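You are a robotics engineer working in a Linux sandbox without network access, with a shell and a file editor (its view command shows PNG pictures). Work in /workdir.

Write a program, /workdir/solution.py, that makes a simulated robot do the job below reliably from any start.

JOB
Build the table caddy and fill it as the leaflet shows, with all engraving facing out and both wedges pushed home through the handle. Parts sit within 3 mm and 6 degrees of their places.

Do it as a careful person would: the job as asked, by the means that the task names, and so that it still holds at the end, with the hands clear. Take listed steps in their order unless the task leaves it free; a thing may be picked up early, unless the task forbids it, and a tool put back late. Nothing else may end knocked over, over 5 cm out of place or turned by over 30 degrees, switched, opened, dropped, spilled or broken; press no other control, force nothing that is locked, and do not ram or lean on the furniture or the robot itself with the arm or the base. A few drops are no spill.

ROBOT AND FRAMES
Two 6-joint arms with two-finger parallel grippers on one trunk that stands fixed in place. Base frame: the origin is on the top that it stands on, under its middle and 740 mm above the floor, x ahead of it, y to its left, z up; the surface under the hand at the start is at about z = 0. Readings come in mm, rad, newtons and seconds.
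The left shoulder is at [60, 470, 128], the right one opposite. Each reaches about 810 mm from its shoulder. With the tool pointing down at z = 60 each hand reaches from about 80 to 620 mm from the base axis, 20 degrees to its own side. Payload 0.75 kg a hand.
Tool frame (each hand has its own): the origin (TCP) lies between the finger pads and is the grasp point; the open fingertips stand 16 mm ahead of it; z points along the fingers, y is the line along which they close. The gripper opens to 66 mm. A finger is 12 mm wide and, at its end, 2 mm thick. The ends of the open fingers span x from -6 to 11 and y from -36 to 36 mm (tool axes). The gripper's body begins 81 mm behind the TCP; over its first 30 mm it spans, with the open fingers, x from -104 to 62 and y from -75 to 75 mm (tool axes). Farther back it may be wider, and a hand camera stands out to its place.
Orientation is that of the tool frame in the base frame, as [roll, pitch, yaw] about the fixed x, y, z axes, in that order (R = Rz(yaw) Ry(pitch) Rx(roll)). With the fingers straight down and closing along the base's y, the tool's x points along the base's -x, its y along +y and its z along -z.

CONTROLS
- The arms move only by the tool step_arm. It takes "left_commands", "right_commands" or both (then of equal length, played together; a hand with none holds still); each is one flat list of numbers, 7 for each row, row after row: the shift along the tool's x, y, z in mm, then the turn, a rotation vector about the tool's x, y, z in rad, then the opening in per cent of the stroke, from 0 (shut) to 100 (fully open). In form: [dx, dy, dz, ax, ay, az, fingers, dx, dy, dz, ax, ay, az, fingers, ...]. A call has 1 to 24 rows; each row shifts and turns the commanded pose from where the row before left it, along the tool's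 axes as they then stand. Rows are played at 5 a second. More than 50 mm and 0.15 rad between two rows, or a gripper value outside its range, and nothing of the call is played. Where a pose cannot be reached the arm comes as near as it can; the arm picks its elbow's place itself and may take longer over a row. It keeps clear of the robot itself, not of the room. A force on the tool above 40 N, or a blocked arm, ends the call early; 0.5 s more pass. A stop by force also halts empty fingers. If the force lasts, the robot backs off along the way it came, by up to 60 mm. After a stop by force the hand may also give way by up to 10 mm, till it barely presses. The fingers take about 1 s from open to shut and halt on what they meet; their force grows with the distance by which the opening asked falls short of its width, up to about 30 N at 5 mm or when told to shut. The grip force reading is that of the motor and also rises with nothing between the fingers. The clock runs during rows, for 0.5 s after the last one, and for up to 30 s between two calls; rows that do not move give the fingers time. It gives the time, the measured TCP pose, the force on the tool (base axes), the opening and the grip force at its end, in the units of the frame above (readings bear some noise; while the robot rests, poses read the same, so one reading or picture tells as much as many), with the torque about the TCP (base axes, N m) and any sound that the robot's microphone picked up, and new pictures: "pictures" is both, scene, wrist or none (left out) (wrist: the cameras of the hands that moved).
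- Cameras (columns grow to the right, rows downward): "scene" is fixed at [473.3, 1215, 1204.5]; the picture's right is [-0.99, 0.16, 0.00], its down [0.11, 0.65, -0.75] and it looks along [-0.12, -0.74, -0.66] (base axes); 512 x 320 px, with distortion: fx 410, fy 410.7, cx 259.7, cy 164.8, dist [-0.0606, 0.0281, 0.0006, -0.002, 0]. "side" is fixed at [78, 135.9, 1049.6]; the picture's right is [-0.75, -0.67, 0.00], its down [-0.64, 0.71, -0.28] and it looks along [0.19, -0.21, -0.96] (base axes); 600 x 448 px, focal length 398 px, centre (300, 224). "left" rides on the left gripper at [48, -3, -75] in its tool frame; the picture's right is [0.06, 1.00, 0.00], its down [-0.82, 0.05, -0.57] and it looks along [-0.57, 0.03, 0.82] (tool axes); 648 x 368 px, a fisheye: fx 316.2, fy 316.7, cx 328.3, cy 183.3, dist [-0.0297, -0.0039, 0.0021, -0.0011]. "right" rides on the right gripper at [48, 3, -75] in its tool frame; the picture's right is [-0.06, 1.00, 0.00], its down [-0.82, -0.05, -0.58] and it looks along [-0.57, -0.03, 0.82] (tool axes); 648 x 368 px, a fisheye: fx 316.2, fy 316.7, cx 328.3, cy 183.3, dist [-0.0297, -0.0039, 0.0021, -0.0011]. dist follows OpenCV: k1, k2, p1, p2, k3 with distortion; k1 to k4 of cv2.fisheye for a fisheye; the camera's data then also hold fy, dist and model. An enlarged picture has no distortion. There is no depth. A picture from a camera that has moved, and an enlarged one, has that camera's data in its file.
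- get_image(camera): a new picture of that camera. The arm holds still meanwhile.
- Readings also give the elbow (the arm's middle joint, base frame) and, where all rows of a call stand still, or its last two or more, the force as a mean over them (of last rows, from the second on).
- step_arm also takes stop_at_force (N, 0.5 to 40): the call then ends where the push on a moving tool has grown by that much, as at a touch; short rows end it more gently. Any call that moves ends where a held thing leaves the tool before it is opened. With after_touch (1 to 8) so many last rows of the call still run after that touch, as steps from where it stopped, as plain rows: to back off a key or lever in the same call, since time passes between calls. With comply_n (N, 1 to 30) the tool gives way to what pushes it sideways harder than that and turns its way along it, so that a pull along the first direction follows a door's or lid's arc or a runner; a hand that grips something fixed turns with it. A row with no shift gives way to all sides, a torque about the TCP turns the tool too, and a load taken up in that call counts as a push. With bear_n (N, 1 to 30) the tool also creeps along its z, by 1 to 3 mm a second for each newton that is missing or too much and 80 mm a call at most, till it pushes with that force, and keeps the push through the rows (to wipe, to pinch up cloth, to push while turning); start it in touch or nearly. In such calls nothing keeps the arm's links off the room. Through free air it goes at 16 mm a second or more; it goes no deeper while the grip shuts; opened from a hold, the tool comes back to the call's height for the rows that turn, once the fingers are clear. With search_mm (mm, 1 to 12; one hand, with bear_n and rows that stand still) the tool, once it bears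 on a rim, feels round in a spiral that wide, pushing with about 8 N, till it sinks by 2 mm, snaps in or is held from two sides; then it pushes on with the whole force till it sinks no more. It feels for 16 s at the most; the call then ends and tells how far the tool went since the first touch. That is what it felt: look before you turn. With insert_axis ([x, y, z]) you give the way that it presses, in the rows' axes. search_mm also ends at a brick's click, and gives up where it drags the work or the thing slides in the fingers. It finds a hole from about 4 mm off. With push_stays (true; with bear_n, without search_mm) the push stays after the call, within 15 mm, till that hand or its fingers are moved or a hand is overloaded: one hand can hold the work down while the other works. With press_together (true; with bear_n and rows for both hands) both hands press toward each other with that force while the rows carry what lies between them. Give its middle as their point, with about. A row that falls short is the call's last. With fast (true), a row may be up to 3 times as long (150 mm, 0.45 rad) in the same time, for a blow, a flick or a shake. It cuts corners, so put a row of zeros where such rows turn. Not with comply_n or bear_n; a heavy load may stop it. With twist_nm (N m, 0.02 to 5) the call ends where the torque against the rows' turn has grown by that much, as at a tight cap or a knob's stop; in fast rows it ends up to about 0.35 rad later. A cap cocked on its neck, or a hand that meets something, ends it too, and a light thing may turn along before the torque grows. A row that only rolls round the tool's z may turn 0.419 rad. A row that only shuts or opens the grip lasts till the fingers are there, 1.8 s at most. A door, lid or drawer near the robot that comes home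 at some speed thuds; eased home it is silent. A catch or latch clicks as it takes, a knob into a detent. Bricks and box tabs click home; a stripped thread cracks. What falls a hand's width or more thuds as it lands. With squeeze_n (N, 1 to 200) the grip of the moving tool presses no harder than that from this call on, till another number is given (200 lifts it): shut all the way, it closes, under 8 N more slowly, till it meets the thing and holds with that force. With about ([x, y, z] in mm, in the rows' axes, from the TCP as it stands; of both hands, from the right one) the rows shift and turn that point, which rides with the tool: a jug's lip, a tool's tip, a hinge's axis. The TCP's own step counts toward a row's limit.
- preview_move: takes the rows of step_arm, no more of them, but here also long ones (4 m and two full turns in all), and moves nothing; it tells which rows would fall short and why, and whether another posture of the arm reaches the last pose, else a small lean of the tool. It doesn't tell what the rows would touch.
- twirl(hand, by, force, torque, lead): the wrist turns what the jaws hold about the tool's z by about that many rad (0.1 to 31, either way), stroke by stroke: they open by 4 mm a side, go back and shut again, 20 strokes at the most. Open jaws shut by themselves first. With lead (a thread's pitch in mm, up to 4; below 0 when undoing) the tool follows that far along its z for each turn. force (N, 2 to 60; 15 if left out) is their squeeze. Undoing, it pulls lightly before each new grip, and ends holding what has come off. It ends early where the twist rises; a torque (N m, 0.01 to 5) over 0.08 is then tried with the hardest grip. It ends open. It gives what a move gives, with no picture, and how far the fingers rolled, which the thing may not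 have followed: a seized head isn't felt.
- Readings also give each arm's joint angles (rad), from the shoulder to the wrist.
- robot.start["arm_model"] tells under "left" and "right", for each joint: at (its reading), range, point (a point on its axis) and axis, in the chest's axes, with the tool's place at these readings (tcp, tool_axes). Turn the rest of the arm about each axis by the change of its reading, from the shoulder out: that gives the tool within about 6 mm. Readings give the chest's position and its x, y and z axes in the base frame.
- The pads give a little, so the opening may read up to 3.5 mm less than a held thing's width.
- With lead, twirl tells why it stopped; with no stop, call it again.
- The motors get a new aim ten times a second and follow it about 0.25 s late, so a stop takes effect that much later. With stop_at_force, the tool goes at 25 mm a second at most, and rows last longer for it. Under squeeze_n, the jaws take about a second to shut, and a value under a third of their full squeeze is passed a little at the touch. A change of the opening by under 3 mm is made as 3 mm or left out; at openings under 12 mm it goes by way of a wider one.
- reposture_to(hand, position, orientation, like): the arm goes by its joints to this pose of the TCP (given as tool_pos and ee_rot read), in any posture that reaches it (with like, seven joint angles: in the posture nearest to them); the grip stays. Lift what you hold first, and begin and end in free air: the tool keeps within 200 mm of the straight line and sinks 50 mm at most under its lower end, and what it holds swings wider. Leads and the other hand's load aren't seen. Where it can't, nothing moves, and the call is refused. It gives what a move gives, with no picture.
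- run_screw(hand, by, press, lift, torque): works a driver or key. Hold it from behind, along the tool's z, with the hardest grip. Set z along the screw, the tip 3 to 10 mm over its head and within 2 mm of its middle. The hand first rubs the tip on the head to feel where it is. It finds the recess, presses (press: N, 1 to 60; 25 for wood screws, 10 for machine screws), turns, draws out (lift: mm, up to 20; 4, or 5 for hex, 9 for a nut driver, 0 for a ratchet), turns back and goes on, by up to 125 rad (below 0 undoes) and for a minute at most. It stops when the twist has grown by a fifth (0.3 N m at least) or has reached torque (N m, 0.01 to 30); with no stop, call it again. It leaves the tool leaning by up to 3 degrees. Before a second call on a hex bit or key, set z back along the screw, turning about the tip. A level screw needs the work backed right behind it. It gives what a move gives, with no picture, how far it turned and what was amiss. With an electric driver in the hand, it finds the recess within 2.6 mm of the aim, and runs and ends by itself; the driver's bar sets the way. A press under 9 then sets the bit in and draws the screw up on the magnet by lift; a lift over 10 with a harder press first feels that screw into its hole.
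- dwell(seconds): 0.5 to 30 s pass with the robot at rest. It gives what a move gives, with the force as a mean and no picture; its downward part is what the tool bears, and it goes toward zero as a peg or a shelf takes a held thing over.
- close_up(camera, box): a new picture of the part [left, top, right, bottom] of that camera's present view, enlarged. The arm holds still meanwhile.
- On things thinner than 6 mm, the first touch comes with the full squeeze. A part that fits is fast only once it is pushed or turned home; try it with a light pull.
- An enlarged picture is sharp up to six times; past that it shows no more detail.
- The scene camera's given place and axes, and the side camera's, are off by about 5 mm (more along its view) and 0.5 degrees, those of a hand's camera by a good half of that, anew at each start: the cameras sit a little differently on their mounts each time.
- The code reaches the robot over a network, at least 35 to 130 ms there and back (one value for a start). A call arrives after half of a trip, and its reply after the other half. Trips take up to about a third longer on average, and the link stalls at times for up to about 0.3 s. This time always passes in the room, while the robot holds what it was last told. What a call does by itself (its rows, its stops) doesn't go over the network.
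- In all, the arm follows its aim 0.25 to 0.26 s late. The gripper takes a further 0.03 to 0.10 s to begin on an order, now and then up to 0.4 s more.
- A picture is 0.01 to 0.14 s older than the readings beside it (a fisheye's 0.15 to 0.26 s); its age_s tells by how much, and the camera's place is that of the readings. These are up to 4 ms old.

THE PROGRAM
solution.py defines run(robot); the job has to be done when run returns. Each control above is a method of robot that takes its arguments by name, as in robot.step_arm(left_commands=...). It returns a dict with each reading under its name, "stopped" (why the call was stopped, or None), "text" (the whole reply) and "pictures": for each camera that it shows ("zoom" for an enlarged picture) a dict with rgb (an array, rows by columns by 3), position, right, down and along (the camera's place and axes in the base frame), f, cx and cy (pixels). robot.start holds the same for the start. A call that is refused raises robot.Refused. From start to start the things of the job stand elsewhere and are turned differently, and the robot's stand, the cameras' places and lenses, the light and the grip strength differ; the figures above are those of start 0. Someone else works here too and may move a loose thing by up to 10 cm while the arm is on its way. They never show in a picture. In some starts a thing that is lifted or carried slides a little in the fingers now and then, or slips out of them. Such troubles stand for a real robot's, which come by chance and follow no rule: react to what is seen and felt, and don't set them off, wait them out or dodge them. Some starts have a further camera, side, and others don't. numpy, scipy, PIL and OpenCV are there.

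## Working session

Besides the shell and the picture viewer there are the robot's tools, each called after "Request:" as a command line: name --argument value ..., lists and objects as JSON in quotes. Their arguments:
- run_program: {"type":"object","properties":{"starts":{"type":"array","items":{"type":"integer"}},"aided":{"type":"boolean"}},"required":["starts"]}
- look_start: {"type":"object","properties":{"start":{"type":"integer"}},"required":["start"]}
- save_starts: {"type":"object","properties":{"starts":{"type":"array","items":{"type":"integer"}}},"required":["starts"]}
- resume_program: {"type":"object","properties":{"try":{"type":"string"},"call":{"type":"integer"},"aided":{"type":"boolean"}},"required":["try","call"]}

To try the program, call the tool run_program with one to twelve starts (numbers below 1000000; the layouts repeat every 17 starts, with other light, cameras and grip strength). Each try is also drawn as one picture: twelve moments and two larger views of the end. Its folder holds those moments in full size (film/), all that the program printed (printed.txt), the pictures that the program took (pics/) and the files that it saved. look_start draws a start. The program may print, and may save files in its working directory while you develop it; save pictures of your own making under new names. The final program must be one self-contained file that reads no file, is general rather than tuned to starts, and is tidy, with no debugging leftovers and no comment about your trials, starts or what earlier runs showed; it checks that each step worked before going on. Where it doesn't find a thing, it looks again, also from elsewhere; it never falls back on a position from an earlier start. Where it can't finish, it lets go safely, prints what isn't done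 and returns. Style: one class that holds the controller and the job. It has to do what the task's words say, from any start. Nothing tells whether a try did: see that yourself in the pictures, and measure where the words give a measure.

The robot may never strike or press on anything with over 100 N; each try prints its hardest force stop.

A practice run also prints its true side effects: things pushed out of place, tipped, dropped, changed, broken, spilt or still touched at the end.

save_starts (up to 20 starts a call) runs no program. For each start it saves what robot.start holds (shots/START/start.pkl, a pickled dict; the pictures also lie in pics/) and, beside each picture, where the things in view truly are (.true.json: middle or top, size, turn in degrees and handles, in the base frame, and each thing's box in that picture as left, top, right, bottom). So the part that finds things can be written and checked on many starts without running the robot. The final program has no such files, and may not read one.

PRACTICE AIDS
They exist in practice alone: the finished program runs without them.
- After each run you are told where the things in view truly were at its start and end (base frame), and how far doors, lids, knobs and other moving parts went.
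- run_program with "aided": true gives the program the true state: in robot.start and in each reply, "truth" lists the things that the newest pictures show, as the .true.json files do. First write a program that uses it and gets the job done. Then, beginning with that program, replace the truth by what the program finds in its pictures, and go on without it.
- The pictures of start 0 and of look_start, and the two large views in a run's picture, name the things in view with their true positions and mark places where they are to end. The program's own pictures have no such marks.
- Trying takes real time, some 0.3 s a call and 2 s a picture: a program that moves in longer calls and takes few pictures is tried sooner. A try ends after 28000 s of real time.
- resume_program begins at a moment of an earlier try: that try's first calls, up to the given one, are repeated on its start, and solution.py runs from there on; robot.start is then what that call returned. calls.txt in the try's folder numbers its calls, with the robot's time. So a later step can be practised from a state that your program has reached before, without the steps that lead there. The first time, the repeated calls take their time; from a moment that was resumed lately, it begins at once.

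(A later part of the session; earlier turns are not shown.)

```bash
cd /workdir && cat src/a_geometry.py src/b_shapes.py
```

```text
"""Builds the table caddy and fills it.

The hand cameras fit outline models of the parts to their pictures. One Kalman filter holds the
poses of all things together with the calibration of both arms, so that every picture also tells
where the fingers truly are. Lengths are in mm, poses are 4 x 4 matrices, and a twist is a shift
followed by a rotation vector.
"""
import itertools
from types import SimpleNamespace as Record

import cv2
import numpy as np
from scipy.linalg import block_diag
from scipy.sparse.csgraph import dijkstra
from scipy.spatial import ConvexHull
from scipy.spatial.transform import Rotation

DEG = np.pi / 180


# ---------------------------------------------------------------- poses

def rot(vector):
    return cv2.Rodrigues(np.array(vector, float))[0]


def rotvec(R):
    axis = np.array([R[2, 1] - R[1, 2], R[0, 2] - R[2, 0], R[1, 0] - R[0, 1]]) / 2
    sine, cosine = np.linalg.norm(axis), (np.trace(R) - 1) / 2
    if cosine < -0.99:
        return Rotation.from_matrix(R).as_rotvec()
    return axis * np.arctan2(sine, cosine) / max(sine, 1e-12)


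def pose(R=None, p=(0, 0, 0)):
    T = np.eye(4)
    T[:3, 3] = p
    if R is not None:
        T[:3, :3] = R
    return T


def shift(x=0.0, y=0.0, z=0.0):
    return pose(None, (x, y, z))


def turn(axis, degrees):
    return pose(rot(np.eye(3)["xyz".index(axis)] * degrees * DEG))


def inv(T):
    return pose(T[:3, :3].T, -T[:3, :3].T @ T[:3, 3])


def apply(T, points):
    return np.asarray(points, float) @ T[:3, :3].T + T[:3, 3]


def screw(twist):
    return pose(rot(twist[3:]), rot(twist[3:] / 2) @ twist[:3])


def gap(A, B):
    """The step from pose A to pose B, in A's axes."""
    D = inv(A) @ B
    return np.r_[D[:3, 3], rotvec(D[:3, :3])]


def span(A, B):
    """How far apart two poses are, counting a turn by the way it moves a hand's length."""
    step = gap(A, B)
    return np.linalg.norm(step[:3]) + 150 * np.linalg.norm(step[3:])


def blend(A, B, share):
    step = gap(A, B) * share
    return A @ pose(rot(step[3:]), step[:3])


def adjoint(T):
    R, (x, y, z) = T[:3, :3], T[:3, 3]
    A = np.zeros((6, 6))
    A[:3, :3] = A[3:, 3:] = R
    A[:3, 3:] = np.array([[0, -z, y], [z, 0, -x], [-y, x, 0]]) @ R
    return A


def unit(v):
    return v / (np.linalg.norm(v, axis=-1, keepdims=True) + 1e-12)


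def heading(v):
    return np.arctan2(v[1], v[0]) / DEG


DOWN = turn("y", 180)
UPRIGHT = turn("x", 90)


# ---------------------------------------------------------------- convex solids

def corners(x0, x1, y0, y1, z0, z1):
    return list(itertools.product((x0, x1), (y0, y1), (z0, z1)))


def solid(points, step=8.0):
    """A convex solid: ten bounding planes, and points along its edges."""
    points = np.unique(np.array(points, float), axis=0)
    planes = np.unique(np.round(ConvexHull(points).equations, 6) + 0.0, axis=0)
    on = np.abs(points @ planes[:, :3].T + planes[:, 3]) < 1e-2
    rim = [np.linspace(points[i], points[j], int(np.linalg.norm(points[i] - points[j]) / step) + 2)
           for i, j in itertools.combinations(range(len(points)), 2) if (on[i] & on[j]).sum() >= 2]
    return Record(planes=np.resize(planes, (10, 4)), points=np.unique(np.vstack(rim), axis=0))


def block(*limits, step=8.0):
    return solid(corners(*limits), step)


def column(radius, z0, z1, top=None):
    angles = np.arange(8) * 45 * DEG
    return solid([(1.04 * r * np.cos(a), 1.04 * r * np.sin(a), z)
                  for r, z in ((radius, z0), (top or radius, z1)) for a in angles])


def placed(T, solids):
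    """The planes of solids that stand at T, as an array of solids by planes by 4."""
    return np.array([s.planes for s in solids]) @ inv(T)


def distances(planes, points):
    """How far each point lies outside the nearest solid."""
    flat = planes.reshape(-1, 4).astype(np.float32)
    heights = flat[:, :3] @ points.T.astype(np.float32) + flat[:, 3:]
    return heights.reshape(len(planes), 10, -1).max(1).min(0)


def blocked(planes, eye, points, margin):
    """Which points are hidden from the eye by a solid."""
    start = (planes[..., :3] @ eye + planes[..., 3] - margin)[..., None]
    end = planes[..., :3] @ points.T + planes[..., 3:] - margin
    near = ~((start > 0) & (end > 0)).any(1).all(1)
    start, end = start[near], end[near]
    where = start / np.where(np.abs(start - end) < 1e-9, 1e-9, start - end)
    enter = np.where(start > end, where, 0).max(1)
    leave = np.where(start < end, where, 1).min(1)
    return (enter < leave).any(0)


# ---------------------------------------------------------------- the arms

HANDS = ("left", "right")
OTHER = {"left": "right", "right": "left"}
SHOULDER = {"left": np.array([60.0, 470, 128]), "right": np.array([60.0, -470, 128])}
ELBOW, FOREARM, TOOL = np.array([59.55, 0, 300]), 300.0, 199.7
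JOINT_LOW = np.array([-2.6, -1.3, 0.42, -2.3, 0.25, -3.0])
JOINT_HIGH = np.array([2.6, 1.18, 2.9, 2.3, 2.15, 3.0])
STROKE = 66.0
TIP = 16.0

FINGER = solid(corners(-3.5, 8.5, 0, 2, TIP, TIP) + corners(-26, 32, 5, 29, -40, -58), 4.0)
PALM = [block(-22, 27, -75, 75, -96, -72), block(-20, 25, -48, 48, -73, -56),
        block(-108, -55, -27, 27, -137, -86), block(42, 64, -13, 13, -98, -76),
        block(-60, 27, -35, 35, -205, -96, step=20)]
UPPER_ARM = [block(-35, 80, -45, 45, 60, 335, step=40)]
LOWER_ARM = [block(-32, 32, -38, 38, -30, FOREARM + 25, step=25)]


def arm_frames(hand, q):
    """The frames of the six joints and of the tool."""
    frames, T = [], pose(None, SHOULDER[hand])
    links = (0, 0, ELBOW, (0, 0, FOREARM), 0, 0)
    for angle, axis, link in zip(q, (2, 1, 1, 2, 1, 2), links):
        T = T @ pose(rot(np.eye(3)[axis] * angle), link)
        frames.append(T)
    return frames + [T @ shift(z=TOOL)]


def arm_joints(hand, T):
    """The joint angles for a tool pose, with the elbow up and the wrist bent forward."""
    x, y, z = T[:3, 3] - TOOL * T[:3, 2] - SHOULDER[hand]
    upper, crook = np.linalg.norm(ELBOW), np.arctan2(ELBOW[0], ELBOW[2])
    cosine = (x * x + y * y + z * z - upper ** 2 - FOREARM ** 2) / (2 * upper * FOREARM)
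    bend = np.arccos(np.clip(cosine, -1, 1))
    waist = np.arctan2(y, x)
    lean = (np.arctan2(np.hypot(x, y), z) - crook
            - np.arctan2(FOREARM * np.sin(bend), upper + FOREARM * np.cos(bend)))
    M = (rot((0, 0, waist)) @ rot((0, lean + bend + crook, 0))).T @ T[:3, :3]
    return np.array([waist, lean, bend + crook, np.arctan2(M[1, 2], M[0, 2]),
                     np.arccos(np.clip(M[2, 2], -1, 1)), np.arctan2(M[2, 1], -M[2, 0])])


def joint_twists(frames):
    """The tool's twist about the base's origin for a turn of each joint."""
    axes = np.array([T[:3, k] for T, k in zip(frames, (2, 1, 1, 2, 1, 2))])
    return np.vstack([np.cross([T[:3, 3] for T in frames[:6]], axes).T, axes.T])


def joint_loads(frames, twists):
    """The moment of the arm's weight about each joint, in kg m."""
    masses = np.array([apply(frames[1], ELBOW / 2), apply(frames[2], (0, 0, FOREARM / 2)),
                       apply(frames[6], (-10, 0, -110))])
    rise = twists[2] + masses[:, 1:2] * twists[3] - masses[:, 0:1] * twists[4]
    carried = np.array([[1, 1, 0, 0, 0, 0], [1, 1, 1, 0, 0, 0], [1, 1, 1, 1, 1, 1]])
    return -0.8 * (rise * carried).sum(0) / 1000


def finger_frames(tool, opening):
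    mirror = np.diag([1.0, -1, 1, 1])
    return [tool @ shift(y=opening / 2), tool @ mirror @ shift(y=opening / 2)]


# ---------------------------------------------------------------- the things

THICK = 5.7
BASE_THICK, BASE_TOP = 9.0, 10.5
WALL = 50.0


def arc(x, y, radius, start, end, count=7):
    angles = np.linspace(start, end, count) * DEG
    return list(zip(x + radius * np.cos(angles), y + radius * np.sin(angles)))


def slot(x, y, width, height):
    return [(x + sx * width / 2, y + sy * height / 2) for sx, sy in ((-1, -1), (1, -1), (1, 1), (-1, 1))]


def hole(x, y, diameter):
    return arc(x, y, diameter / 2, 0, 350, 36)


def tab(x, width, y, length):
    side = np.sign(length) * width / 2
    return [(x + side, y), (x + side, y + length), (x - side, y + length), (x - side, y)]


def mirrored(half):
    return half + [(-x, y) for x, y in half[::-1]]


def plate(outline, holes=(), boxes=None, sharp=(-999, 999), thick=THICK):
    """A flat part in its x-y plane. Its edges are bevelled, and so left out, beyond `sharp` in y."""
    loops = [np.array(outline, float)] + [np.array(h, float)[::-1] for h in holes]
    low, high = loops[0].min(0), loops[0].max(0)
    mask = np.zeros(((high - low + 16) * 2).astype(int)[::-1], np.uint8)
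    cv2.fillPoly(mask, [np.round((loop - low + 8) * 32).astype(np.int32) for loop in loops], 1, shift=4)
    depth = (cv2.distanceTransform(mask, cv2.DIST_L2, 3) - cv2.distanceTransform(1 - mask, cv2.DIST_L2, 3)) / 2
    points, normals = [], []
    for loop in loops:
        for a, b in zip(loop, np.roll(loop, -1, 0)):
            length = np.linalg.norm(b - a)
            count = max(1, int(length / 2.5)) if length > 1.2 else 0
            for p in a + (np.arange(count)[:, None] + 0.5) / max(count, 1) * (b - a):
                if sharp[0] < p[1] < sharp[1]:
                    points.append((*p, 0))
                    normals.append(((b - a)[1] / length, (a - b)[0] / length, 0))
    boxes = boxes or [(low[0], high[0], low[1], high[1])]
    return Record(flat=True, points=np.array(points), normals=np.array(normals), depth=depth, low=low, high=high,
                  thick=thick, middle=np.r_[(low + high) / 2, 0],
                  solids=[block(*b, -thick / 2, thick / 2, step=6.0) for b in boxes])


def inside(shape, xy):
    """How deep points lie inside a plate's outline."""
    index = np.clip(np.round((xy - shape.low + 8) * 2).astype(int), 0, np.array(shape.depth.shape[::-1]) - 1)
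    return shape.depth[index[..., 1], index[..., 0]]


def plate_cuts(shape, eye, points, margin):
    """Which sight lines meet a plate before their point, and which meet it behind."""
    rays = points - eye
    before, behind = np.zeros((2, len(points)), bool)
    for z in (-shape.thick / 2, shape.thick / 2):
        where = (z - eye[2]) / np.where(np.abs(rays[:, 2]) < 1e-9, 1e-9, rays[:, 2])
        met = (where > 0) & (inside(shape, eye[:2] + where[:, None] * rays[:, :2]) > -margin)
        before |= met & (where < 0.998)
        behind |= met & (where >= 0.998)
    return before, behind


FACE_ON_RIM, FACE_ON_GROUND, RIM_ON_GROUND, CONTOUR = range(4)


def plate_edges(shape, eye):
    """The edges that the eye sees: points, tangents, outward directions and kinds."""
    P, N = shape.points, shape.normals
    tangents = np.cross((0, 0, 1), N)
    up = np.array([0, 0, np.copysign(1, eye[2])])
    face, back = P + up * shape.thick / 2, P - up * shape.thick / 2
    rim = ((eye - P) * N).sum(1) > 0
    if abs(eye[2]) < 0.1 * np.linalg.norm(eye - shape.middle):
        probe = P[:, None, :2] + unit(eye - P)[:, None, :2] * np.arange(3, 150, 6)[:, None]
        rim &= (inside(shape, probe) < 0).all(1) & ((unit(eye - P) * N).sum(1) > 0.3)
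        outward = np.repeat([up, -up], rim.sum(), 0)
        return (np.vstack([face[rim], back[rim]]), np.vstack([tangents[rim]] * 2), outward,
                np.full(len(outward), RIM_ON_GROUND))
    share = (face[:, 2] - eye[2]) / (back[:, 2] - eye[2])
    clear = rim & (inside(shape, eye[:2] + share[:, None] * (back - eye)[:, :2]) < -0.8)
    return (np.vstack([face, back[clear]]), np.vstack([tangents, tangents[clear]]), np.vstack([N, N[clear]]),
            np.r_[np.where(clear, FACE_ON_RIM, FACE_ON_GROUND), np.full(clear.sum(), RIM_ON_GROUND)])


BOARD = [p for k, (x, y) in enumerate(((101, 61), (-101, 61), (-101, -61), (101, -61)))
         for p in arc(x, y, 5, 90 * k, 90 * k + 90)]
BASE = plate(BOARD, [slot(x, y, 24.4, 5.95) for x in (-55, 55) for y in (-56, 0, 56)]
             + [slot(x, y, 5.95, 18.4) for x in (-96, 96) for y in (-35, 35)], thick=BASE_THICK)
DECK = plate(BOARD, [slot(x, y, 6.3, 14.7) for x in (-96, 96) for y in (-35, 35)]
             + [slot(0, 0, 100.4, 6.4), slot(0, -47, 56.5, 6.7), hole(0, 37, 29)]
             + [hole(x, y, d) for x in (-66, 66) for y, d in ((-28, 36.3), (28.5, 44.3))])
HANDLE = plate(mirrored(tab(55, 24, 0, -8) + [(92.6, 0), (92.6, WALL), (50, WALL)] + arc(36, 109, 14, 0, 90)
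                        + [(36, 125)]),
               [arc(24.3, 96.8, 11.8, -90, 90, 9) + arc(-24.3, 96.8, 11.8, 90, 270, 9)]
               + [slot(x, 62.1, 6.3, 14.1) for x in (-24, 24)],
               [(-92.6, 92.6, -8, WALL), (-50, 50, WALL, 125)], (-5.5, 122.5))
LONG_WALL = plate(mirrored(tab(55, 24, 0, -8) + [(92.6, 0), (92.6, WALL)]), sharp=(-5.5, 999))
END_WALL = plate(mirrored(tab(35, 18, 0, -8) + [(58.85, 0), (58.85, WALL)] + tab(35, 14, WALL, 6)),
                 sharp=(-5.5, 53.5))
PLAQUE = plate(mirrored([(27.5, 0)] + arc(22.5, 107, 5, 0, 90)), sharp=(2.5, 999))
WEDGE = plate([(-16, 0), (20, 0), (20, 11.5), (0, 13), (0, 32), (-16, 32)], boxes=[(-16, 0, 0, 32), (0, 20, 0, 13)])
```

```bash
cd /workdir && cat src/b2_models.py src/c_pictures.py
```

```text
def turned(profile, colour, grip):
    """A round thing standing on its origin, from (radius, bottom, top) sections."""
    height = profile[-1][2]
    return Record(flat=False, profile=profile, colour=colour, grip=grip, radius=profile[0][0], height=height,
                  middle=np.array([0, 0, height / 2]), solids=[column(*section) for section in profile])


def round_edges(shape, eye):
    """The outline of a round thing as the eye sees it, in the form of plate_edges."""
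    bearing, away = np.arctan2(eye[1], eye[0]), np.hypot(eye[0], eye[1])
    points, tangents, outward = [], [], []
    for radius, bottom, top in shape.profile[:2]:
        half = np.arccos(min(radius / away, 1))
        for angle in (bearing - half, bearing + half) if half > 0.5 else ():
            for z in np.arange(bottom + 4, top - 2, 2.0):
                outward.append((np.cos(angle), np.sin(angle), 0))
                points.append((radius * np.cos(angle), radius * np.sin(angle), z))
                tangents.append((0, 0, 1))
    for (radius, bottom, top), far in zip(shape.profile[:2], (False, True)):
        for angle in bearing + np.pi * far + np.linspace(-1.1, 1.1, 18) if eye[2] > top + 10 else ():
            outward.append((np.cos(angle), np.sin(angle), 0))
            points.append(((radius - 0.7) * np.cos(angle), (radius - 0.7) * np.sin(angle), top - 0.7 if far else 0.7))
            tangents.append((-np.sin(angle), np.cos(angle), 0))
    return (*(np.reshape(a, (-1, 3)) for a in (points, tangents, outward)), np.full(len(points), CONTOUR))


def fixture(*solids):
    return Record(flat=False, profile=None, solids=list(solids))


BOTTLE = [(21, 0, 102), (18, 104, 120), (6, 120, 146)]
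SHAKER = [(17, 0, 72), (16, 72, 85), (11, 85, 88)]
SHAPES = {
    "base": BASE, "deck": DECK, "handle": HANDLE, "plaque": PLAQUE,
    "first end wall": END_WALL, "second end wall": END_WALL,
    "first long wall": LONG_WALL, "second long wall": LONG_WALL,
    "first wedge": WEDGE, "second wedge": WEDGE,
    "ketchup": turned(BOTTLE, None, 92), "mustard": turned(BOTTLE, None, 92),
    "salt": turned(SHAKER, None, 74), "pepper": turned(SHAKER, None, 74),
    "toothpicks": turned([(13.5, 0, 72), (13.5, 72, 87)], None, 74),
    "racks": fixture(block(-135, 135, -85, 85, 0, 24), block(70, 120, -370, -160, 0, 8),
                     block(83, 107, -370, -160, 0, 24), block(-92, 22, -574, -496, 0, 19)),
    "walls": fixture(block(380, 900, -1500, 900, 0, 900, step=4000), block(-900, 900, -1500, -875, 0, 900, step=4000)),
    "leaflet": fixture(solid([(x, y, z) for x, z in ((-98, 0), (98, 0), (0, 268)) for y in (-211, 211)])),
}
ROOM = [block(-2000, 2000, -2000, 2000, -100, 0, step=4000), block(-150, 48, -48, 48, 0, 900, step=4000)]
STANDS = [placed(shift(*SHOULDER[hand][:2]), [column(100, 0, 40)]) for hand in HANDS]

# Where each part stands in the racks, and where it belongs on the base.
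IN_RACK = {name: shift(x, y, z) @ turn("z", -90) @ UPRIGHT for name, (x, y, z) in {
    "handle": (110, 0, 16), "first end wall": (-110, 0, 16), "second end wall": (-55, 0, 16),
    "first long wall": (0, 0, 16), "second long wall": (55, 0, 16),
    "first wedge": (95, -345, 8), "second wedge": (95, -280, 8), "plaque": (95, -195, 8)}.items()}
TOP = shift(z=BASE_THICK / 2)
ON_BASE = {
    "handle": TOP @ UPRIGHT,
    "first end wall": TOP @ shift(x=-96) @ turn("z", 90) @ UPRIGHT,
    "second end wall": TOP @ shift(x=96) @ turn("z", 90) @ UPRIGHT,
    "first long wall": TOP @ shift(y=56) @ turn("z", 180) @ UPRIGHT,
    "second long wall": TOP @ shift(y=-56) @ UPRIGHT,
    "deck": TOP @ shift(z=WALL + THICK / 2),
    "first wedge": TOP @ shift(-24, -THICK / 2, WALL + THICK) @ turn("z", 90) @ UPRIGHT,
    "second wedge": TOP @ shift(24, -THICK / 2, WALL + THICK) @ turn("z", 90) @ UPRIGHT,
    "salt": TOP @ shift(-66, -28), "pepper": TOP @ shift(66, -28), "toothpicks": TOP @ shift(0, 37),
    "ketchup": TOP @ shift(-66, 28.5), "mustard": TOP @ shift(66, 28.5),
    "plaque": TOP @ shift(y=-47) @ UPRIGHT,
}
SITE = shift(230, 0, BASE_TOP - BASE_THICK / 2) @ turn("z", 180)


def spread(*values):
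    """Three lengths in mm and three angles in degrees."""
    return np.array(values) * [1, 1, 1, DEG, DEG, DEG]


PLAY = spread(0.5, 0.5, 0.5, 0.12, 0.12, 0.12)
SIGHT = spread(0.06, 0.06, 0.8, 0.25, 0.25, 0.04)
TRUST = np.array([1.0, 0.7, 0.3, 0.5])
LEVERS = np.array([550, 550, 400, 220, 220, 110])
RUN_UP = np.array([1.0, -1.8, -1.5, -1.4, 1.4, 1.6]) * DEG
PARKED = {hand: shift(260, 330 * side, 300) @ turn("z", -30 * side) @ DOWN for hand, side in zip(HANDS, (1, -1))}
MARGIN, ARM_MARGIN = 20.0, 10.0


# ---------------------------------------------------------------- pictures

def camera_pose(picture):
    axes = np.array([picture["right"], picture["down"], picture["along"]], float).T
    return pose(Rotation.from_matrix(axes).as_matrix(), picture["position"])


def make_lens(picture):
    return Record(focal=np.array([picture["f"], picture.get("fy", picture["f"])]),
                  centre=np.array([picture["cx"], picture["cy"]]) - 0.5, size=np.array(picture["rgb"].shape[1::-1]),
                  fisheye=picture["dist"] if picture.get("model") == "fisheye" else None)


def make_view(picture, hand):
    rgb = picture["rgb"].astype(np.float32)
    rgb, linear = (cv2.GaussianBlur(image, (0, 0), 0.7) for image in (rgb, (rgb / 255) ** 2.2))
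    return Record(hand=hand, rgb=rgb, linear=linear, edges=None, **vars(make_lens(picture)))


def project(view, points):
    """Pixels of points given in the camera's frame."""
    x, y, z = points[..., 0], points[..., 1], points[..., 2]
    if view.fisheye is None:
        scale = 1 / np.maximum(z, 1e-3)
    else:
        radius = np.hypot(x, y) + 1e-9
        angle, k = np.arctan2(radius, z), view.fisheye
        square = np.minimum(angle * angle, 2.0)
        scale = angle * (1 + square * (k[0] + square * (k[1] + square * (k[2] + square * k[3])))) / radius
    return np.stack([x * scale, y * scale], -1) * view.focal + view.centre


def in_frame(view, pixels, border=4):
    within = ((pixels > border) & (pixels < view.size - 1 - border)).all(-1)
    if view.fisheye is not None:
        within &= np.linalg.norm(pixels - view.centre, axis=-1) < 315
    return within


def sample(image, pixels):
    grid = pixels.astype(np.float32)
    return cv2.remap(image, grid[..., 0], grid[..., 1], cv2.INTER_LINEAR, borderMode=cv2.BORDER_REPLICATE)


def woodiness(rgb):
    return rgb @ np.float32([0.55, 0.5, -0.8])


def edge_lines(view, points, tangents, outward):
    """Edge points in the camera's frame: their pixels, outward normals, and shift along these per mm."""
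    pixels = project(view, points)
    slope = np.stack([(project(view, points + step) - pixels) * 100 for step in np.eye(3) / 100], -1)
    along = np.einsum("nij,nj->ni", slope, tangents)
    normals = unit(np.c_[along[:, 1], -along[:, 0]])
    gradients = np.einsum("ni,nij->nj", normals, slope)
    sign = np.where((gradients * outward).sum(1) < 0, -1, 1)[:, None]
    return pixels, normals * sign, gradients * sign


def seek_edges(view, pixels, normals, kinds, reach):
    """How far along its normal each edge lies in the picture, and how clear it is (0 to 1)."""
    steps = np.arange(-reach - 1.5, reach + 1.6, 0.5)
    rgb = sample(view.rgb, pixels[:, None] + steps[:, None] * normals[:, None])
    wood, light = woodiness(rgb), rgb.mean(2)
    kinds = kinds[:, None]
    change = np.where(kinds == RIM_ON_GROUND, light[:, 2:] - light[:, :-2], wood[:, :-2] - wood[:, 2:])
    if (kinds == CONTOUR).any():
        change = np.where(kinds == CONTOUR, np.linalg.norm(rgb[:, 2:] - rgb[:, :-2], axis=2) * 0.7, change)
    middle, steps = change[:, 1:-1], steps[2:-2]
    contrast = np.minimum(middle / (light[:, 2:-2] + 25), 0.2)
    peak = (middle >= change[:, :-2]) & (middle > change[:, 2:]) & (middle > 3)
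    score = np.where(peak, contrast, 0) * np.exp(-(steps / reach) ** 2)
    rows, best = np.arange(len(pixels)), score.argmax(1)
    offsets, fine = steps[best], np.arange(-2.5, 2.6, 0.5)
    for _ in range(2):
        linear = sample(view.linear, pixels[:, None] + (offsets[:, None] + fine)[..., None] * normals[:, None])
        rise = np.einsum("nkc,nc->nk", linear[:, 2:] - linear[:, :-2], linear[:, -2] - linear[:, 1])
        weights = np.maximum(rise, 0) ** 2 + 1e-20
        offsets = offsets + weights @ fine[1:-1] / weights.sum(1)
    return offsets, np.where(score[rows, best] > 0, np.clip(contrast[rows, best] / 0.08, 0, 1), 0)


def sight_noise(middle):
    """The covariance of the error that one picture makes in a thing's twist: most of it is in depth."""
    sight = unit(middle)
    frame = adjoint(pose(rot(np.cross((0, 0, 1), sight)), middle))
    return frame @ np.diag(SIGHT ** 2) @ frame.T


def edge_distances(view):
    """For 16 directions, each pixel's distance to an edge where wood ends in that direction."""
    if view.edges is None:
        level = np.log(np.maximum(woodiness(view.rgb), 0) + 25)
        gx, gy = (cv2.Sobel(level, cv2.CV_32F, *d) for d in ((1, 0), (0, 1)))
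        found = cv2.Canny((gx * 500).astype(np.int16), (gy * 500).astype(np.int16), 120, 240, L2gradient=True) > 0
        sector = np.arctan2(-gy[found], -gx[found]) * 8 / np.pi
        view.edges = np.empty((16, *found.shape), np.float32)
        for k in range(16):
            free = np.ones(found.shape, np.uint8)
            free[found] = np.abs((sector - k + 8) % 16 - 8) > 0.9
            view.edges[k] = cv2.distanceTransform(free, cv2.DIST_L2, 3)
    return view.edges


def lookup(image, view, pixels):
    """The image's value at each pixel, and nothing outside it."""
    index = np.clip(pixels + 0.5, 0, view.size - 1).astype(int)
    return image[index[..., 1], index[..., 0]] * ((pixels >= 0) & (pixels < view.size)).all(-1)
```

```bash
cd /workdir && cat src/d_estimate.py
```

```text
class CaddyJob:
    """The controller of both arms, and the job that it does."""

    def __init__(self, robot):
        self.robot = robot
        self.random = np.random.default_rng(0)
        self.things, self.slots = {}, {}
        self.state, self.cov = np.zeros(0), np.zeros((0, 0))
        self.read, self.anchor, self.joints, self.loads, self.mount, self.lens = {}, {}, {}, {}, {}, {}
        self.opening = {hand: STROKE for hand in HANDS}
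        self.trim = {hand: np.zeros(6) for hand in HANDS}
        for hand in HANDS:
            self.reserve(hand, [2.2 * DEG] * 6 + [0, 0.6 * DEG, 0.8 * DEG, 4 * DEG, 4 * DEG, 0])
            self.state[self.slots[hand]][6:] = np.array([0, 1, 0.6, 6, 6, 0]) * DEG
            self.reserve(hand + " play", PLAY)
        self.take(robot.start)
        self.aim = dict(self.read)
        for hand in HANDS:
            self.mount[hand] = inv(self.read[hand]) @ camera_pose(robot.start["pictures"][hand])
            self.lens[hand] = make_lens(robot.start["pictures"][hand])
            self.put(hand + " camera", self.mount[hand], spread(3, 3, 3, 0.3, 0.3, 0.3), hand)

    # ------------------------------------------------------------ the estimate

    def reserve(self, name, doubt):
        """Gives a name its own part of the state, or starts that part afresh."""
        if name not in self.slots:
            self.slots[name] = slice(len(self.state), len(self.state) + len(doubt))
            self.state, self.cov = np.pad(self.state, (0, len(doubt))), np.pad(self.cov, (0, len(doubt)))
        part = self.slots[name]
        self.state[part] = self.cov[part] = self.cov[:, part] = 0
        self.cov[part, part] = np.diag(np.square(doubt))

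    def put(self, name, T, doubt, parent=None):
        """Takes a thing to be at T in its parent's frame, give or take the doubt."""
        self.things[name] = Record(pose=T, parent=parent, shape=SHAPES.get(name))
        self.reserve(name, doubt)

    def relative(self, name, frame):
        return inv(self.where(frame)) @ self.where(name)

    def loosen(self, name, doubt):
        self.cov[self.slots[name], self.slots[name]] += np.diag(np.square(doubt))

    def take(self, reply):
        """Notes a reply's readings."""
        self.reply = reply
        for hand in HANDS:
            R = Rotation.from_euler("xyz", reply[hand + "_ee_rot"]).as_matrix()
            self.note(hand, pose(R, reply[hand + "_tool_pos"]))

    def note(self, hand, T, least=40.0):
        """Notes a tool's reading. What the calibration leaves unexplained fades as the arm moves."""
        moved = span(self.anchor.setdefault(hand, T), T)
        if moved > least:
            keep, part, self.anchor[hand] = min(np.exp(-moved / 200), 0.97), self.slots[hand + " play"], T
            self.state[part] *= keep
            self.cov[part] *= keep
            self.cov[:, part] *= keep
            self.loosen(hand + " play", PLAY * np.sqrt(1 - keep ** 2))
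        self.read[hand], self.joints[hand] = T, arm_joints(hand, T)
        frames = arm_frames(hand, self.joints[hand])
        self.loads[hand] = joint_loads(frames, joint_twists(frames))

    def true_joints(self, hand, state=None):
        errors = (self.state if state is None else state)[self.slots[hand]]
        return self.joints[hand] + errors[:6] + errors[6:] * self.loads[hand]

    def where(self, name, state=None):
        """The pose of a thing, or of a hand's tool."""
        state = self.state if state is None else state
        if name in HANDS:
            return arm_frames(name, self.true_joints(name, state))[-1] @ screw(state[self.slots[name + " play"]])
        thing = self.things[name]
        T = thing.pose @ screw(state[self.slots[name]])
        return self.where(thing.parent, state) @ T if thing.parent else T

    def sway(self, name, state):
        """How a thing's twist about the base's origin depends on the state."""
        if name in HANDS:
            slope, own = np.zeros((6, len(state))), name + " play"
            twists = joint_twists(arm_frames(name, self.true_joints(name, state)))
            slope[:, self.slots[name]] = np.hstack([twists, twists * self.loads[name]])
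        else:
            parent, own = self.things[name].parent, name
            slope = self.sway(parent, state) if parent else np.zeros((6, len(state)))
        slope[:, self.slots[own]] = adjoint(self.where(name, state))
        return slope

    def hand_planes(self, hand, state=None, fingers_only=False):
        frames = arm_frames(hand, self.true_joints(hand, state))
        tool = self.where(hand, state)
        parts = [placed(T, [FINGER]) for T in finger_frames(tool, self.reply[hand + "_opening"])]
        if not fingers_only:
            parts += [placed(tool, PALM), placed(frames[1], UPPER_ARM), placed(frames[2], LOWER_ARM)]
        return np.vstack(parts)

    def visible_edges(self, view, names, state):
        """For each thing, the edges that nothing hides, in the thing's own frame."""
        camera = self.where(view.hand + " camera", state)
        eye, shown = camera[:3, 3], {}
        poses = {name: self.where(name, state) for name, thing in self.things.items() if thing.shape}
        shapes = {name: self.things[name].shape for name in poses}
        for name in names:
            shape, T = shapes[name], poses[name]
            edges = (plate_edges if shape.flat else round_edges)(shape, apply(inv(T), eye))
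            points = apply(T, edges[0])
            local = apply(inv(camera), points)
            keep = np.flatnonzero((local[:, 2] > 20) & in_frame(view, project(view, local)))
            solids = [self.hand_planes(view.hand, state, True), self.hand_planes(OTHER[view.hand], state)]
            solids += [placed(poses[n], s.solids) for n, s in shapes.items() if n != name and not s.flat]
            if len(keep):
                keep = keep[~blocked(np.vstack(solids), eye, points[keep], 1.0)]
            if len(keep) and "racks" in poses:
                beyond = points[keep] + 3 * (points[keep] - eye)
                backed = blocked(placed(poses["racks"], shapes["racks"].solids), eye, beyond, 1.0)
                keep = keep[~backed | (edges[3][keep] != FACE_ON_GROUND)]
            for other, plate_shape in shapes.items():
                if other != name and plate_shape.flat and len(keep):
                    back = inv(poses[other])
                    before, behind = plate_cuts(plate_shape, apply(back, eye), apply(back, points[keep]), 0.5)
                    keep = keep[~(before | behind & (edges[3][keep] == FACE_ON_GROUND))]
            if len(keep) >= 8:
                shown[name] = [column[keep] for column in edges]
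        return shown

    def relate(self, view, shown, state):
        """The edges in the camera's frame, and how the things' twists there depend on the state."""
        camera = view.hand + " camera"
        back, own = inv(self.where(camera, state)), self.sway(camera, state)
        points, tangents, outward, slopes = [], [], [], []
        for name, (P, T, N, _) in shown.items():
            D = back @ self.where(name, state)
            points.append(apply(D, P))
            tangents.append(T @ D[:3, :3].T)
            outward.append(N @ D[:3, :3].T)
            slopes.append(adjoint(back) @ (self.sway(name, state) - own))
        owner = np.repeat(np.arange(len(shown)), [len(P) for P in points])
        kinds = np.concatenate([edges[3] for edges in shown.values()])
        return np.vstack(points), np.vstack(tangents), np.vstack(outward), kinds, owner, np.vstack(slopes)

    def rough_fit(self, view, names):
        """The likely state whose outlines lie nearest to the picture's edges, found by sampling."""
        shown = self.visible_edges(view, names, self.state)
        if not shown:
            return self.state
        points, tangents, outward, kinds, owner, slopes = self.relate(view, shown, self.state)
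        pick = np.flatnonzero(kinds <= FACE_ON_GROUND)
        if len(pick) < 8:
            return self.state
        pick = pick[::len(pick) // 120 + 1]
        points, owner = points[pick], owner[pick]
        normals = edge_lines(view, points, tangents[pick], outward[pick])[1]
        sectors = np.round(np.arctan2(normals[:, 1], normals[:, 0]) * 8 / np.pi).astype(int) % 16
        values, vectors = np.linalg.eigh(slopes @ self.cov @ slopes.T)
        basis = self.cov @ slopes.T @ vectors / np.sqrt(np.maximum(values, 1e-12))
        twists = (slopes @ basis).reshape(len(shown), 6, -1)[owner]
        moves = (twists[:, :3] + np.cross(twists[:, 3:], points[:, :, None], axis=1)).astype(np.float32)
        draws = self.random.normal(size=(3000, basis.shape[1]))
        for limit in np.array([14, 10, 7, 5, 3]) * max(1, view.focal[0] / 450):
            moved = points.astype(np.float32) + np.moveaxis(moves @ draws.T.astype(np.float32), 2, 0)
            index = np.clip(project(view, moved) + 0.5, 0, view.size - 1).astype(int)
            cost = np.minimum(edge_distances(view)[sectors, index[..., 1], index[..., 0]], limit).mean(1) / limit
            elite = draws[np.argsort(cost + 0.002 * np.square(draws).sum(1))[:20]]
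            parents = elite[self.random.integers(0, [[6], [20], [20]], (3, 800))]
            draws = np.vstack([elite, parents[0] + 0.6 * (parents[1] - parents[2])
                               + 0.01 * limit * self.random.normal(size=parents[0].shape)])
        return self.state + basis @ elite[0]

    def fit(self, view, names, rough=False):
        """Fits outlines to a picture. Gives the new state and covariance, and the share of edges found."""
        state = self.rough_fit(view, names) if rough else self.state
        first, slack = 7 * max(1, view.focal[0] / 450), {}
        for step, reach in enumerate((first, first * 0.7, first * 0.5, 2.5, 2.5)):
            if step % 2 == 0:
                shown = self.visible_edges(view, names, state)
                if not shown:
                    return Record(state=self.state, cov=self.cov, found=0, share={}, count={})
            points, tangents, outward, kinds, owner, slopes = self.relate(view, shown, state)
            extra = np.array([slack.get(name, np.zeros(6)) for name in shown])
            points = points + extra[owner, :3] + np.cross(extra[owner, 3:], points)
            pixels, normals, gradients = edge_lines(view, points, tangents, outward)
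            offsets, clarity = seek_edges(view, pixels, normals, kinds, reach)
            rows = np.zeros((len(points), len(slopes)))
            rows[np.arange(len(points))[:, None], 6 * owner[:, None] + np.arange(6)] = np.c_[
                gradients, np.cross(points, gradients)]
            scale = np.linalg.norm(gradients, axis=1)
            trust = clarity * TRUST[kinds] / (0.3 + 0.08 * scale ** 2)
            noise = block_diag(*(sight_noise(points[owner == k].mean(0)) for k in range(len(shown))))
            link = self.cov @ slopes.T
            prior, done, misses = slopes @ link + noise, slopes @ (state - self.state) + extra.ravel(), offsets
            for _ in range(4):
                weights = trust / (1 + (misses / (0.3 * reach + 0.1 * scale)) ** 2) ** 2
                information = rows.T @ (rows * weights[:, None])
                gain = np.linalg.inv(np.eye(len(slopes)) + information @ prior)
                pull = gain @ (rows.T @ (weights * offsets) + information @ done)
                misses = offsets - rows @ (prior @ pull - done)
            state, slack = self.state + link @ pull, dict(zip(shown, (noise @ pull).reshape(-1, 6)))
        cov = self.cov - link @ gain @ information @ link.T
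        found = (clarity > 0.3) & (np.abs(misses) < 0.8 + 0.25 * scale)
        return Record(state=state, cov=(cov + cov.T) / 2, found=found.sum(),
                      share={n: np.average(found[owner == k], weights=TRUST[kinds][owner == k])
                             for k, n in enumerate(shown)},
                      count={n: len(edges[0]) for n, edges in shown.items()})

    def snap(self, hand, points=None):
        """A picture from a hand's camera: the whole of it, or enlarged around some points."""
        if points is None:
            picture = self.robot.get_image(camera=hand)["pictures"][hand]
        else:
            whole = self.lens[hand]
            pixels = np.clip(project(whole, apply(inv(self.where(hand + " camera")), points)), 0, whole.size)
            low, high = pixels.min(0), pixels.max(0)
            half = np.clip((high - low).max() / 2 + 10, 60, whole.size[1] / 2)
            middle = np.clip((low + high) / 2, half, whole.size - half)
            box = np.r_[middle - half, middle + half].tolist()
            picture = self.robot.close_up(camera=hand, box=box)["pictures"]["zoom"]
        self.note(hand, camera_pose(picture) @ inv(self.mount[hand]), 0.4)
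        self.note(OTHER[hand], self.read[OTHER[hand]], 0.4)
        return make_view(picture, hand)

    def unrest(self, name):
        """How far a thing may have slid without notice, in its own frame."""
        parent = self.things[name].parent
        if not SHAPES[name].flat:
            return spread(2, 2, 5, 4, 4, 0) if parent in HANDS else spread(5, 5, 0, 0, 0, 0)
        if parent in HANDS:
            return spread(3, 1, 2, 3, 4, 1) if name == "deck" else spread(4, 5, 0.1, 0.2, 0.2, 4)
        return spread(1, 2, 0.5, 2, 0.3, 1) if parent else spread(5, 5, 0, 0, 0, 2)

    def match(self, view, names, rough=False):
        """Takes in what a picture shows of some things. Gives those that it truly shows."""
        names = [name for name in dict.fromkeys(names) if name in self.things]
        fit = self.fit(view, names, rough)
        for name in sorted(fit.share, key=lambda name: -fit.count[name]):
            if fit.share.get(name, 1) < 0.78 and fit.count[name] > 25:
                before = self.cov.copy()
                self.loosen(name, self.unrest(name))
                again = self.fit(view, names, True)
                if again.share.get(name, 0) > max(fit.share[name] + 0.12, 0.6) and again.found > fit.found:
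                    fit, rough = again, True
                else:
                    self.cov = before
        while min(fit.share.values(), default=1) < 0.55:
            names.remove(min(fit.share, key=fit.share.get))
            fit = self.fit(view, names, rough)
        self.state, self.cov = fit.state, fit.cov
        return set(fit.share)

    def outline(self, *names):
        """Points all round some things."""
        return np.vstack([apply(self.where(name), s.points) for name in names for s in SHAPES[name].solids])
```

```bash
cd /workdir && cat src/e_motion.py src/f_handling.py src/z_run.py
```

```text
    # ------------------------------------------------------------ planning

    def motor_joints(self, hand, q):
        """The readings at which the joints truly stand at q."""
        frames, errors = arm_frames(hand, q), self.state[self.slots[hand]]
        return q - errors[:6] - errors[6:] * joint_loads(frames, joint_twists(frames))

    def reach(self, hand, T):
        """The joint angles for a tool pose, or None where it is out of reach."""
        q = arm_joints(hand, T)
        motor = q - self.state[self.slots[hand]][:6]
        return q if q[2] > JOINT_LOW[2] and (motor > JOINT_LOW).all() and (motor < JOINT_HIGH).all() else None

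    def carried(self, hand):
        def root(name):
            parent = self.things[name].parent if name in self.things else None
            return root(parent) if parent else name
        return [name for name, thing in self.things.items() if thing.shape and root(name) == hand]

    def obstacles(self, hand, ignore=(), other_arm=True):
        """The planes of everything that this arm must keep off."""
        skip = [*ignore, *self.carried(hand)]
        parts = [placed(self.where(name), thing.shape.solids)
                 for name, thing in self.things.items() if thing.shape and name not in skip]
        if other_arm:
            parts.append(self.hand_planes(OTHER[hand]) - [0, 0, 0, ARM_MARGIN])
        return np.vstack(parts + STANDS + [placed(np.eye(4), ROOM)])

    def hand_points(self, hand, opening=None, load=True):
        """Points of the gripper and of what it holds, in the tool's frame."""
        frames = finger_frames(np.eye(4), self.reply[hand + "_opening"] if opening is None else opening)
        parts = [apply(T, FINGER.points) for T in frames] + [s.points for s in PALM]
        for name in self.carried(hand) if load else ():
            T = inv(self.where(hand)) @ self.where(name)
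            parts += [apply(T, s.points) for s in self.things[name].shape.solids]
        return np.vstack(parts)

    def clearance(self, hand, q, points, planes):
        frames = arm_frames(hand, q)
        cloud = [apply(frames[6], points), apply(frames[1], UPPER_ARM[0].points), apply(frames[2], LOWER_ARM[0].points)]
        return distances(planes, np.vstack(cloud)).min()

    def room_at(self, hand, T, points, planes):
        q = self.reach(hand, T)
        return -np.inf if q is None else self.clearance(hand, q, points, planes)

    def raised(self, hand, T, rise):
        """Joint angles for a pose higher up, drawn in towards the shoulder as far as that takes."""
        inward = unit((SHOULDER[hand] - T[:3, 3]) * [1, 1, 0])
        for draw in (0, 25, 50, 90, 140):
            q = self.reach(hand, shift(*(inward * draw + [0, 0, rise])) @ T)
            if q is not None:
                return q
        return None

    def route(self, hand, goal, margin=MARGIN):
        """Joint angles along a free way to a tool pose, or None."""
        here, start, end = self.where(hand), self.true_joints(hand), self.reach(hand, goal)
        points, planes = self.hand_points(hand), self.obstacles(hand)
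        if end is None or self.clearance(hand, end, points, planes) < 0:
            return None
        ends = [(q, self.clearance(hand, q, points, planes) - 2) for q in (start, end)]

        def free(q):
            need = min(margin, *(room + 0.15 * np.abs((q - other) * LEVERS).max() for other, room in ends))
            return self.clearance(hand, q, points, planes) >= need

        def between(a, b):
            return np.linspace(a, b, int(np.abs((b - a) * LEVERS).max() / 12) + 2)[1:]

        def passable(a, b):
            steps = between(a, b)
            return all(free(q) for k in (3, 1, 4, 2, 0) for q in steps[k::5])

        if passable(start, end):
            return [start, *between(start, end)]
        nodes = [self.raised(hand, T, rise) for T in (here, goal) for rise in (30, 60, 110, 180)]
        nodes += [self.reach(hand, T @ shift(z=-back)) for T in (here, goal) for back in (30, 70, 130)]
        nodes = [q for q in nodes + [self.reach(hand, PARKED[hand]), (start + end) / 2] if q is not None]
        for a, b in self.random.integers(len(nodes), size=(70, 2)):
            q = (nodes[a] + nodes[b]) / 2 + self.random.normal(size=6) * [0.25, 0.2, 0.2, 0.2, 0.2, 0.4]
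            nodes.append(np.clip(q, JOINT_LOW + 0.1, JOINT_HIGH - 0.1))
        nodes = np.array([start, end] + list(filter(free, nodes)))
        lengths, sound = np.linalg.norm((nodes[:, None] - nodes) * LEVERS, axis=2) + 30, set()
        for _ in range(400):
            before, chain = dijkstra(lengths, indices=1, return_predecessors=True)[1], [0]
            if before[0] < 0:
                return None
            while chain[-1] != 1:
                chain.append(before[chain[-1]])
            for a, b in zip(chain, chain[1:]):
                if (a, b) not in sound and not passable(nodes[a], nodes[b]):
                    lengths[a, b] = lengths[b, a] = np.inf
                    break
                sound.add((a, b))
            else:
                return [start] + [q for a, b in zip(chain, chain[1:]) for q in between(nodes[a], nodes[b])]
        return None

    # ------------------------------------------------------------ moving

    def command(self, hand, T):
        """The pose to command for the tool to be truly at T."""
        q = arm_joints(hand, T @ inv(screw(self.state[self.slots[hand + " play"]])))
        return arm_frames(hand, self.motor_joints(hand, q))[-1]

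    def play(self, hand, aims, rest=0, **options):
        """Commands poses one after the other, then rests for some rows."""
        rows, last = [], self.aim[hand]
        for aim in aims:
            step = gap(last, aim)
            count = int(max(np.linalg.norm(step[:3]) / 48, np.linalg.norm(step[3:]) / 0.145)) + 1
            rows += [blend(last, aim, (k + 1) / count) for k in range(count)]
            last = aim
        rows += [last] * rest
        for k in range(0, len(rows), 24):
            numbers = []
            for aim in rows[k:k + 24]:
                numbers += [*gap(self.aim[hand], aim).tolist(), float(100 * self.opening[hand] / STROKE)]
                self.aim[hand] = aim
            self.take(self.robot.step_arm(**{hand + "_commands": numbers}, **options))
            if self.reply["stopped"] or span(self.aim[hand], self.read[hand]) > 60:
                self.aim[hand] = self.read[hand]
                raise RuntimeError(f"the {hand} arm was stopped: {self.reply['stopped']}")

    def travel(self, hand, goal, rest=2, path=None):
        """Moves the tool to a pose through free air."""
        path = path or self.route(hand, goal) or self.route(hand, goal, MARGIN / 2)
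        if path is None:
            raise RuntimeError(f"no free way for the {hand} arm")
        self.trim[hand] = np.zeros(6)
        poses = [arm_frames(hand, q)[-1] for q in path]
        steps = [gap(A, B) for A, B in zip(poses, poses[1:])]
        times = np.cumsum([0] + [max(np.linalg.norm(s[:3]) / 40, np.linalg.norm(s[3:]) / 0.13) for s in steps])
        count = int(times[-1] * 1.15) + 2
        phase = np.arange(1, count + 1) / count
        moments = (phase - 0.1 * np.sin(2 * np.pi * phase)) * times[-1]
        joints = np.array([np.interp(moments, times, column) for column in np.transpose(path)]).T
        self.play(hand, [self.command(hand, arm_frames(hand, q)[-1]) for q in joints], rest)

    def trimmed(self, hand, T):
        """The joint angles to command so that the tool, held back by friction, comes to rest at T."""
        return arm_joints(hand, self.command(hand, T)) + self.trim[hand]

    def slide(self, hand, goal, pace=10.0, rest=0, **options):
        """Moves the tool straight to a pose."""
        start, end = self.aim[hand], arm_frames(hand, self.trimmed(hand, goal))[-1]
        count = int(span(start, end) / pace) + 1
        self.play(hand, [blend(start, end, (k + 1) / count) for k in range(count)], rest, **options)

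    def run_in(self, hand, goal, back):
        """Backs off and comes in again. Every joint comes from afar, so its friction acts the same each time."""
        start = arm_joints(hand, shift(*back) @ goal) - arm_joints(hand, goal)
        start = np.where(np.abs(start) > np.abs(RUN_UP) / 2, np.sign(start), np.sign(RUN_UP)) * np.maximum(
            np.abs(start), np.abs(RUN_UP))
        start[1] = min(start[1], RUN_UP[1])
        q = self.trimmed(hand, goal)
        self.play(hand, [arm_frames(hand, q + start * share)[-1] for share in (0.6, 1, 1, 0.66, 0.33, 0)], 2)

    def miss(self, hand, goal, points, way):
        """How far points of the tool's frame lie from where they should. Along the way in it counts less."""
        errors = apply(self.where(hand), points) - apply(goal, points)
        along = errors @ unit(way)
        return max(np.linalg.norm(errors - np.outer(along, unit(way)), axis=1).max(), np.abs(along).max() / 3)

    def settle(self, hand, goal, back, points, tolerance, runs=4):
        """Runs in to a pose again and again, each time aiming off by what the run before missed."""
        for run in range(runs):
            self.run_in(hand, goal, back)
            miss = self.miss(hand, goal, points, back)
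            if miss < tolerance * (1 + 0.1 * run):
                break
            error = arm_joints(hand, goal) - arm_joints(hand, self.where(hand))
            self.trim[hand] = np.clip(self.trim[hand] + error * (1 if miss > 2.5 else 0.6), -3 * DEG, 3 * DEG)

    def dipped(self, hand, T, point, depth):
        """A tool pose after the shoulder alone has lowered a point of the tool's frame."""
        q = arm_joints(hand, T)
        q[1] += depth / np.linalg.norm((apply(T, point) - SHOULDER[hand])[:2])
        return arm_frames(hand, q)[-1] @ inv(arm_frames(hand, arm_joints(hand, T))[-1]) @ T

    def grip(self, hand, opening, rows=5, **options):
        self.opening[hand] = opening
        self.play(hand, [], rows, **options)

    # ------------------------------------------------------------ looking

    def viewpoint(self, hand, target, bearing, tilt, distance, roll):
        """The tool pose from which the hand's camera has a point ahead of the fingers."""
        sight = pose(None, target) @ turn("z", bearing) @ turn("y", -tilt) @ turn("z", roll) @ DOWN
        return sight @ shift(z=-distance) @ turn("y", 20) @ shift(*-self.mount[hand][:3, 3])

    def watch(self, hand, points, bearing, tilt, distance, roll=0.0, ignore=()):
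        """Brings a hand's camera to where it has a clear view of some points, near the view asked for."""
        target, wish = (points.min(0) + points.max(0)) / 2, np.array([bearing, tilt, distance, roll])
        cloud, planes, screens = self.hand_points(hand), self.obstacles(hand), self.obstacles(hand, ignore, False)
        screens = np.vstack([screens, self.hand_planes(OTHER[hand])])
        sparse, choices = points[::len(points) // 40 + 1], []
        for k in range(160):
            change = self.random.normal(size=4) * k / 80
            T = self.viewpoint(hand, target, *(wish + change * [25, 12, 40, 35]))
            if self.room_at(hand, T, cloud, planes) > MARGIN:
                hidden = blocked(screens, apply(T, self.mount[hand][:3, 3]), sparse, -1.0).mean()
                choices.append((np.linalg.norm(change) + 6 * hidden, k, T))
            if choices and min(choices)[0] < k / 60:
                break
        for _, _, T in sorted(choices)[:3]:
            path = self.route(hand, T)
            if path:
                self.travel(hand, T, 3, path)
                return True
        return False

    def look(self, hand, names, points=None, rough=False):
        return self.match(self.snap(hand, points), names, rough)

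    # ------------------------------------------------------------ handling

    def choose_grasp(self, hand, name, grasps, goals, opening, lift):
        """Of (cost, grasp) pairs and end poses, those with the most room at both ends."""
        cloud, planes = self.hand_points(hand, opening, False), self.obstacles(hand, [name], False)
        here, best = self.where(name), (-np.inf, None, None)

        def room(T):
            raised = (shift(z=lift) @ T, T @ shift(z=-40))
            if any(self.reach(hand, pose_above) is None for pose_above in raised):
                return -np.inf
            return min(self.room_at(hand, T, cloud, planes), 12)

        for cost, grasp in sorted(grasps, key=lambda pair: pair[0]):
            first = room(here @ grasp) if 12 - cost > best[0] else -np.inf
            for goal in goals if first - cost > best[0] else ():
                least = min(first, room(goal @ grasp))
                roll = abs(arm_joints(hand, goal @ grasp)[5] - arm_joints(hand, here @ grasp)[5])
                if least > 0 and least - cost - 0.3 * roll > best[0]:
                    best = (least - cost - 0.3 * roll, grasp, goal)
        if best[1] is None:
            raise RuntimeError(f"no room to handle the {name}")
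        return best[1:]

    def close_on(self, hand, name, grasp, opening, clear, tolerance=1.2):
        """Comes to a thing along the fingers, looking on the way, and shuts them on it."""
        self.travel(hand, self.where(name) @ grasp @ shift(z=-clear - 25), 3)
        self.look(hand, self.near(name), self.outline(name))
        self.grip(hand, opening)
        goal = self.where(name) @ grasp
        back = -goal[:3, 2] * 16
        self.settle(hand, goal @ shift(z=-clear), back, [(0, 0, TIP)], tolerance)
        self.slide(hand, goal, 8, 1)
        self.grip(hand, 0)

    def near(self, name):
        """The parts whose edges help to place this one."""
        middle = self.where(name)[:3, 3]
        return [other for other, thing in self.things.items()
                if thing.shape and thing.shape.flat and np.linalg.norm(self.where(other)[:3, 3] - middle) < 200]

    def attach_plate(self, hand, name):
        """Takes a plate to lie squarely between the fingers."""
        T = self.relative(name, hand)
        normal = np.array([0, np.sign(T[1, 2]), 0])
        R = rot(np.cross(T[:3, 2], normal)) @ T[:3, :3]
        self.put(name, pose(R, T[:3, 3] * [1, 0, 1]), spread(2, 2, 0.4, 0.7, 0.7, 2.5), hand)

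    def tool_for(self, hand, name, T):
        """The tool pose that puts a held thing at T."""
        return T @ inv(self.relative(name, hand))

    def plate_grasps(self, name, overlap):
        """Pinches of a standing plate's top edge, over its middle where there is room."""
        top = WALL if "wall" in name else SHAPES[name].high[1]
        return [(abs(tilt) / 8 + abs(x) / 5, shift(x, top - overlap) @ turn("z", tilt) @ turn("x", 90)
                 @ turn("z", roll) @ shift(z=-TIP))
                for x in (0, -10, 10) for tilt in range(-40, 41, 10) for roll in (0, 180)]

    def feet(self, hand, name):
        """The lowest corners of a held plate, in the tool's frame."""
        shape = SHAPES[name]
        lowest = shape.points[shape.points[:, 1] < shape.points[:, 1].min() + 1]
        return apply(self.relative(name, hand), [(x, shape.low[1], 0) for x in (lowest[:, 0].min(), lowest[:, 0].max())])

    def observe(self, hand, name, focus, rough=False):
        """Looks with the other hand's camera at a held thing and the place where it is to go."""
        seen = self.look(OTHER[hand], self.near("base") + [name], focus, rough)
        return name in seen and "base" in seen

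    def height(self, name, place):
        """How far the highest end of a thing stands over its place on the base."""
        points = np.vstack([s.points for s in SHAPES[name].solids])
        return (apply(self.relative(name, "base"), points) - apply(place, points))[:, 2].max()

    def enter(self, hand, name, place, level, focus):
        """Hovers over the opening that a held thing meets `level` above its place, and dips it in."""
        def hover():
            feet = self.feet(hand, name)
            entry = self.tool_for(hand, name, shift(z=level - 1) @ self.where("base") @ place)
            above = self.dipped(hand, entry, feet.mean(0), -4)
            return above, 18 * unit(apply(above, feet.mean(0)) - apply(entry, feet.mean(0))), feet

        for _ in range(4):
            self.settle(hand, *hover(), 0.45, 6)
            self.observe(hand, name, focus)
            above, back, feet = hover()
            if self.miss(hand, above, feet, back) < 0.7:
                break
        drop = self.height(name, place) - level + 6
        self.play(hand, [self.dipped(hand, self.aim[hand], feet.mean(0), drop * share) for share in (0.4, 0.7, 1)], 2)
        self.loosen("base", spread(1, 1, 0, 0, 0, 0.4))
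        self.observe(hand, name, focus)
        return self.height(name, place) < level - 2.2


def run(robot):
    CaddyJob(robot).do_job()
```

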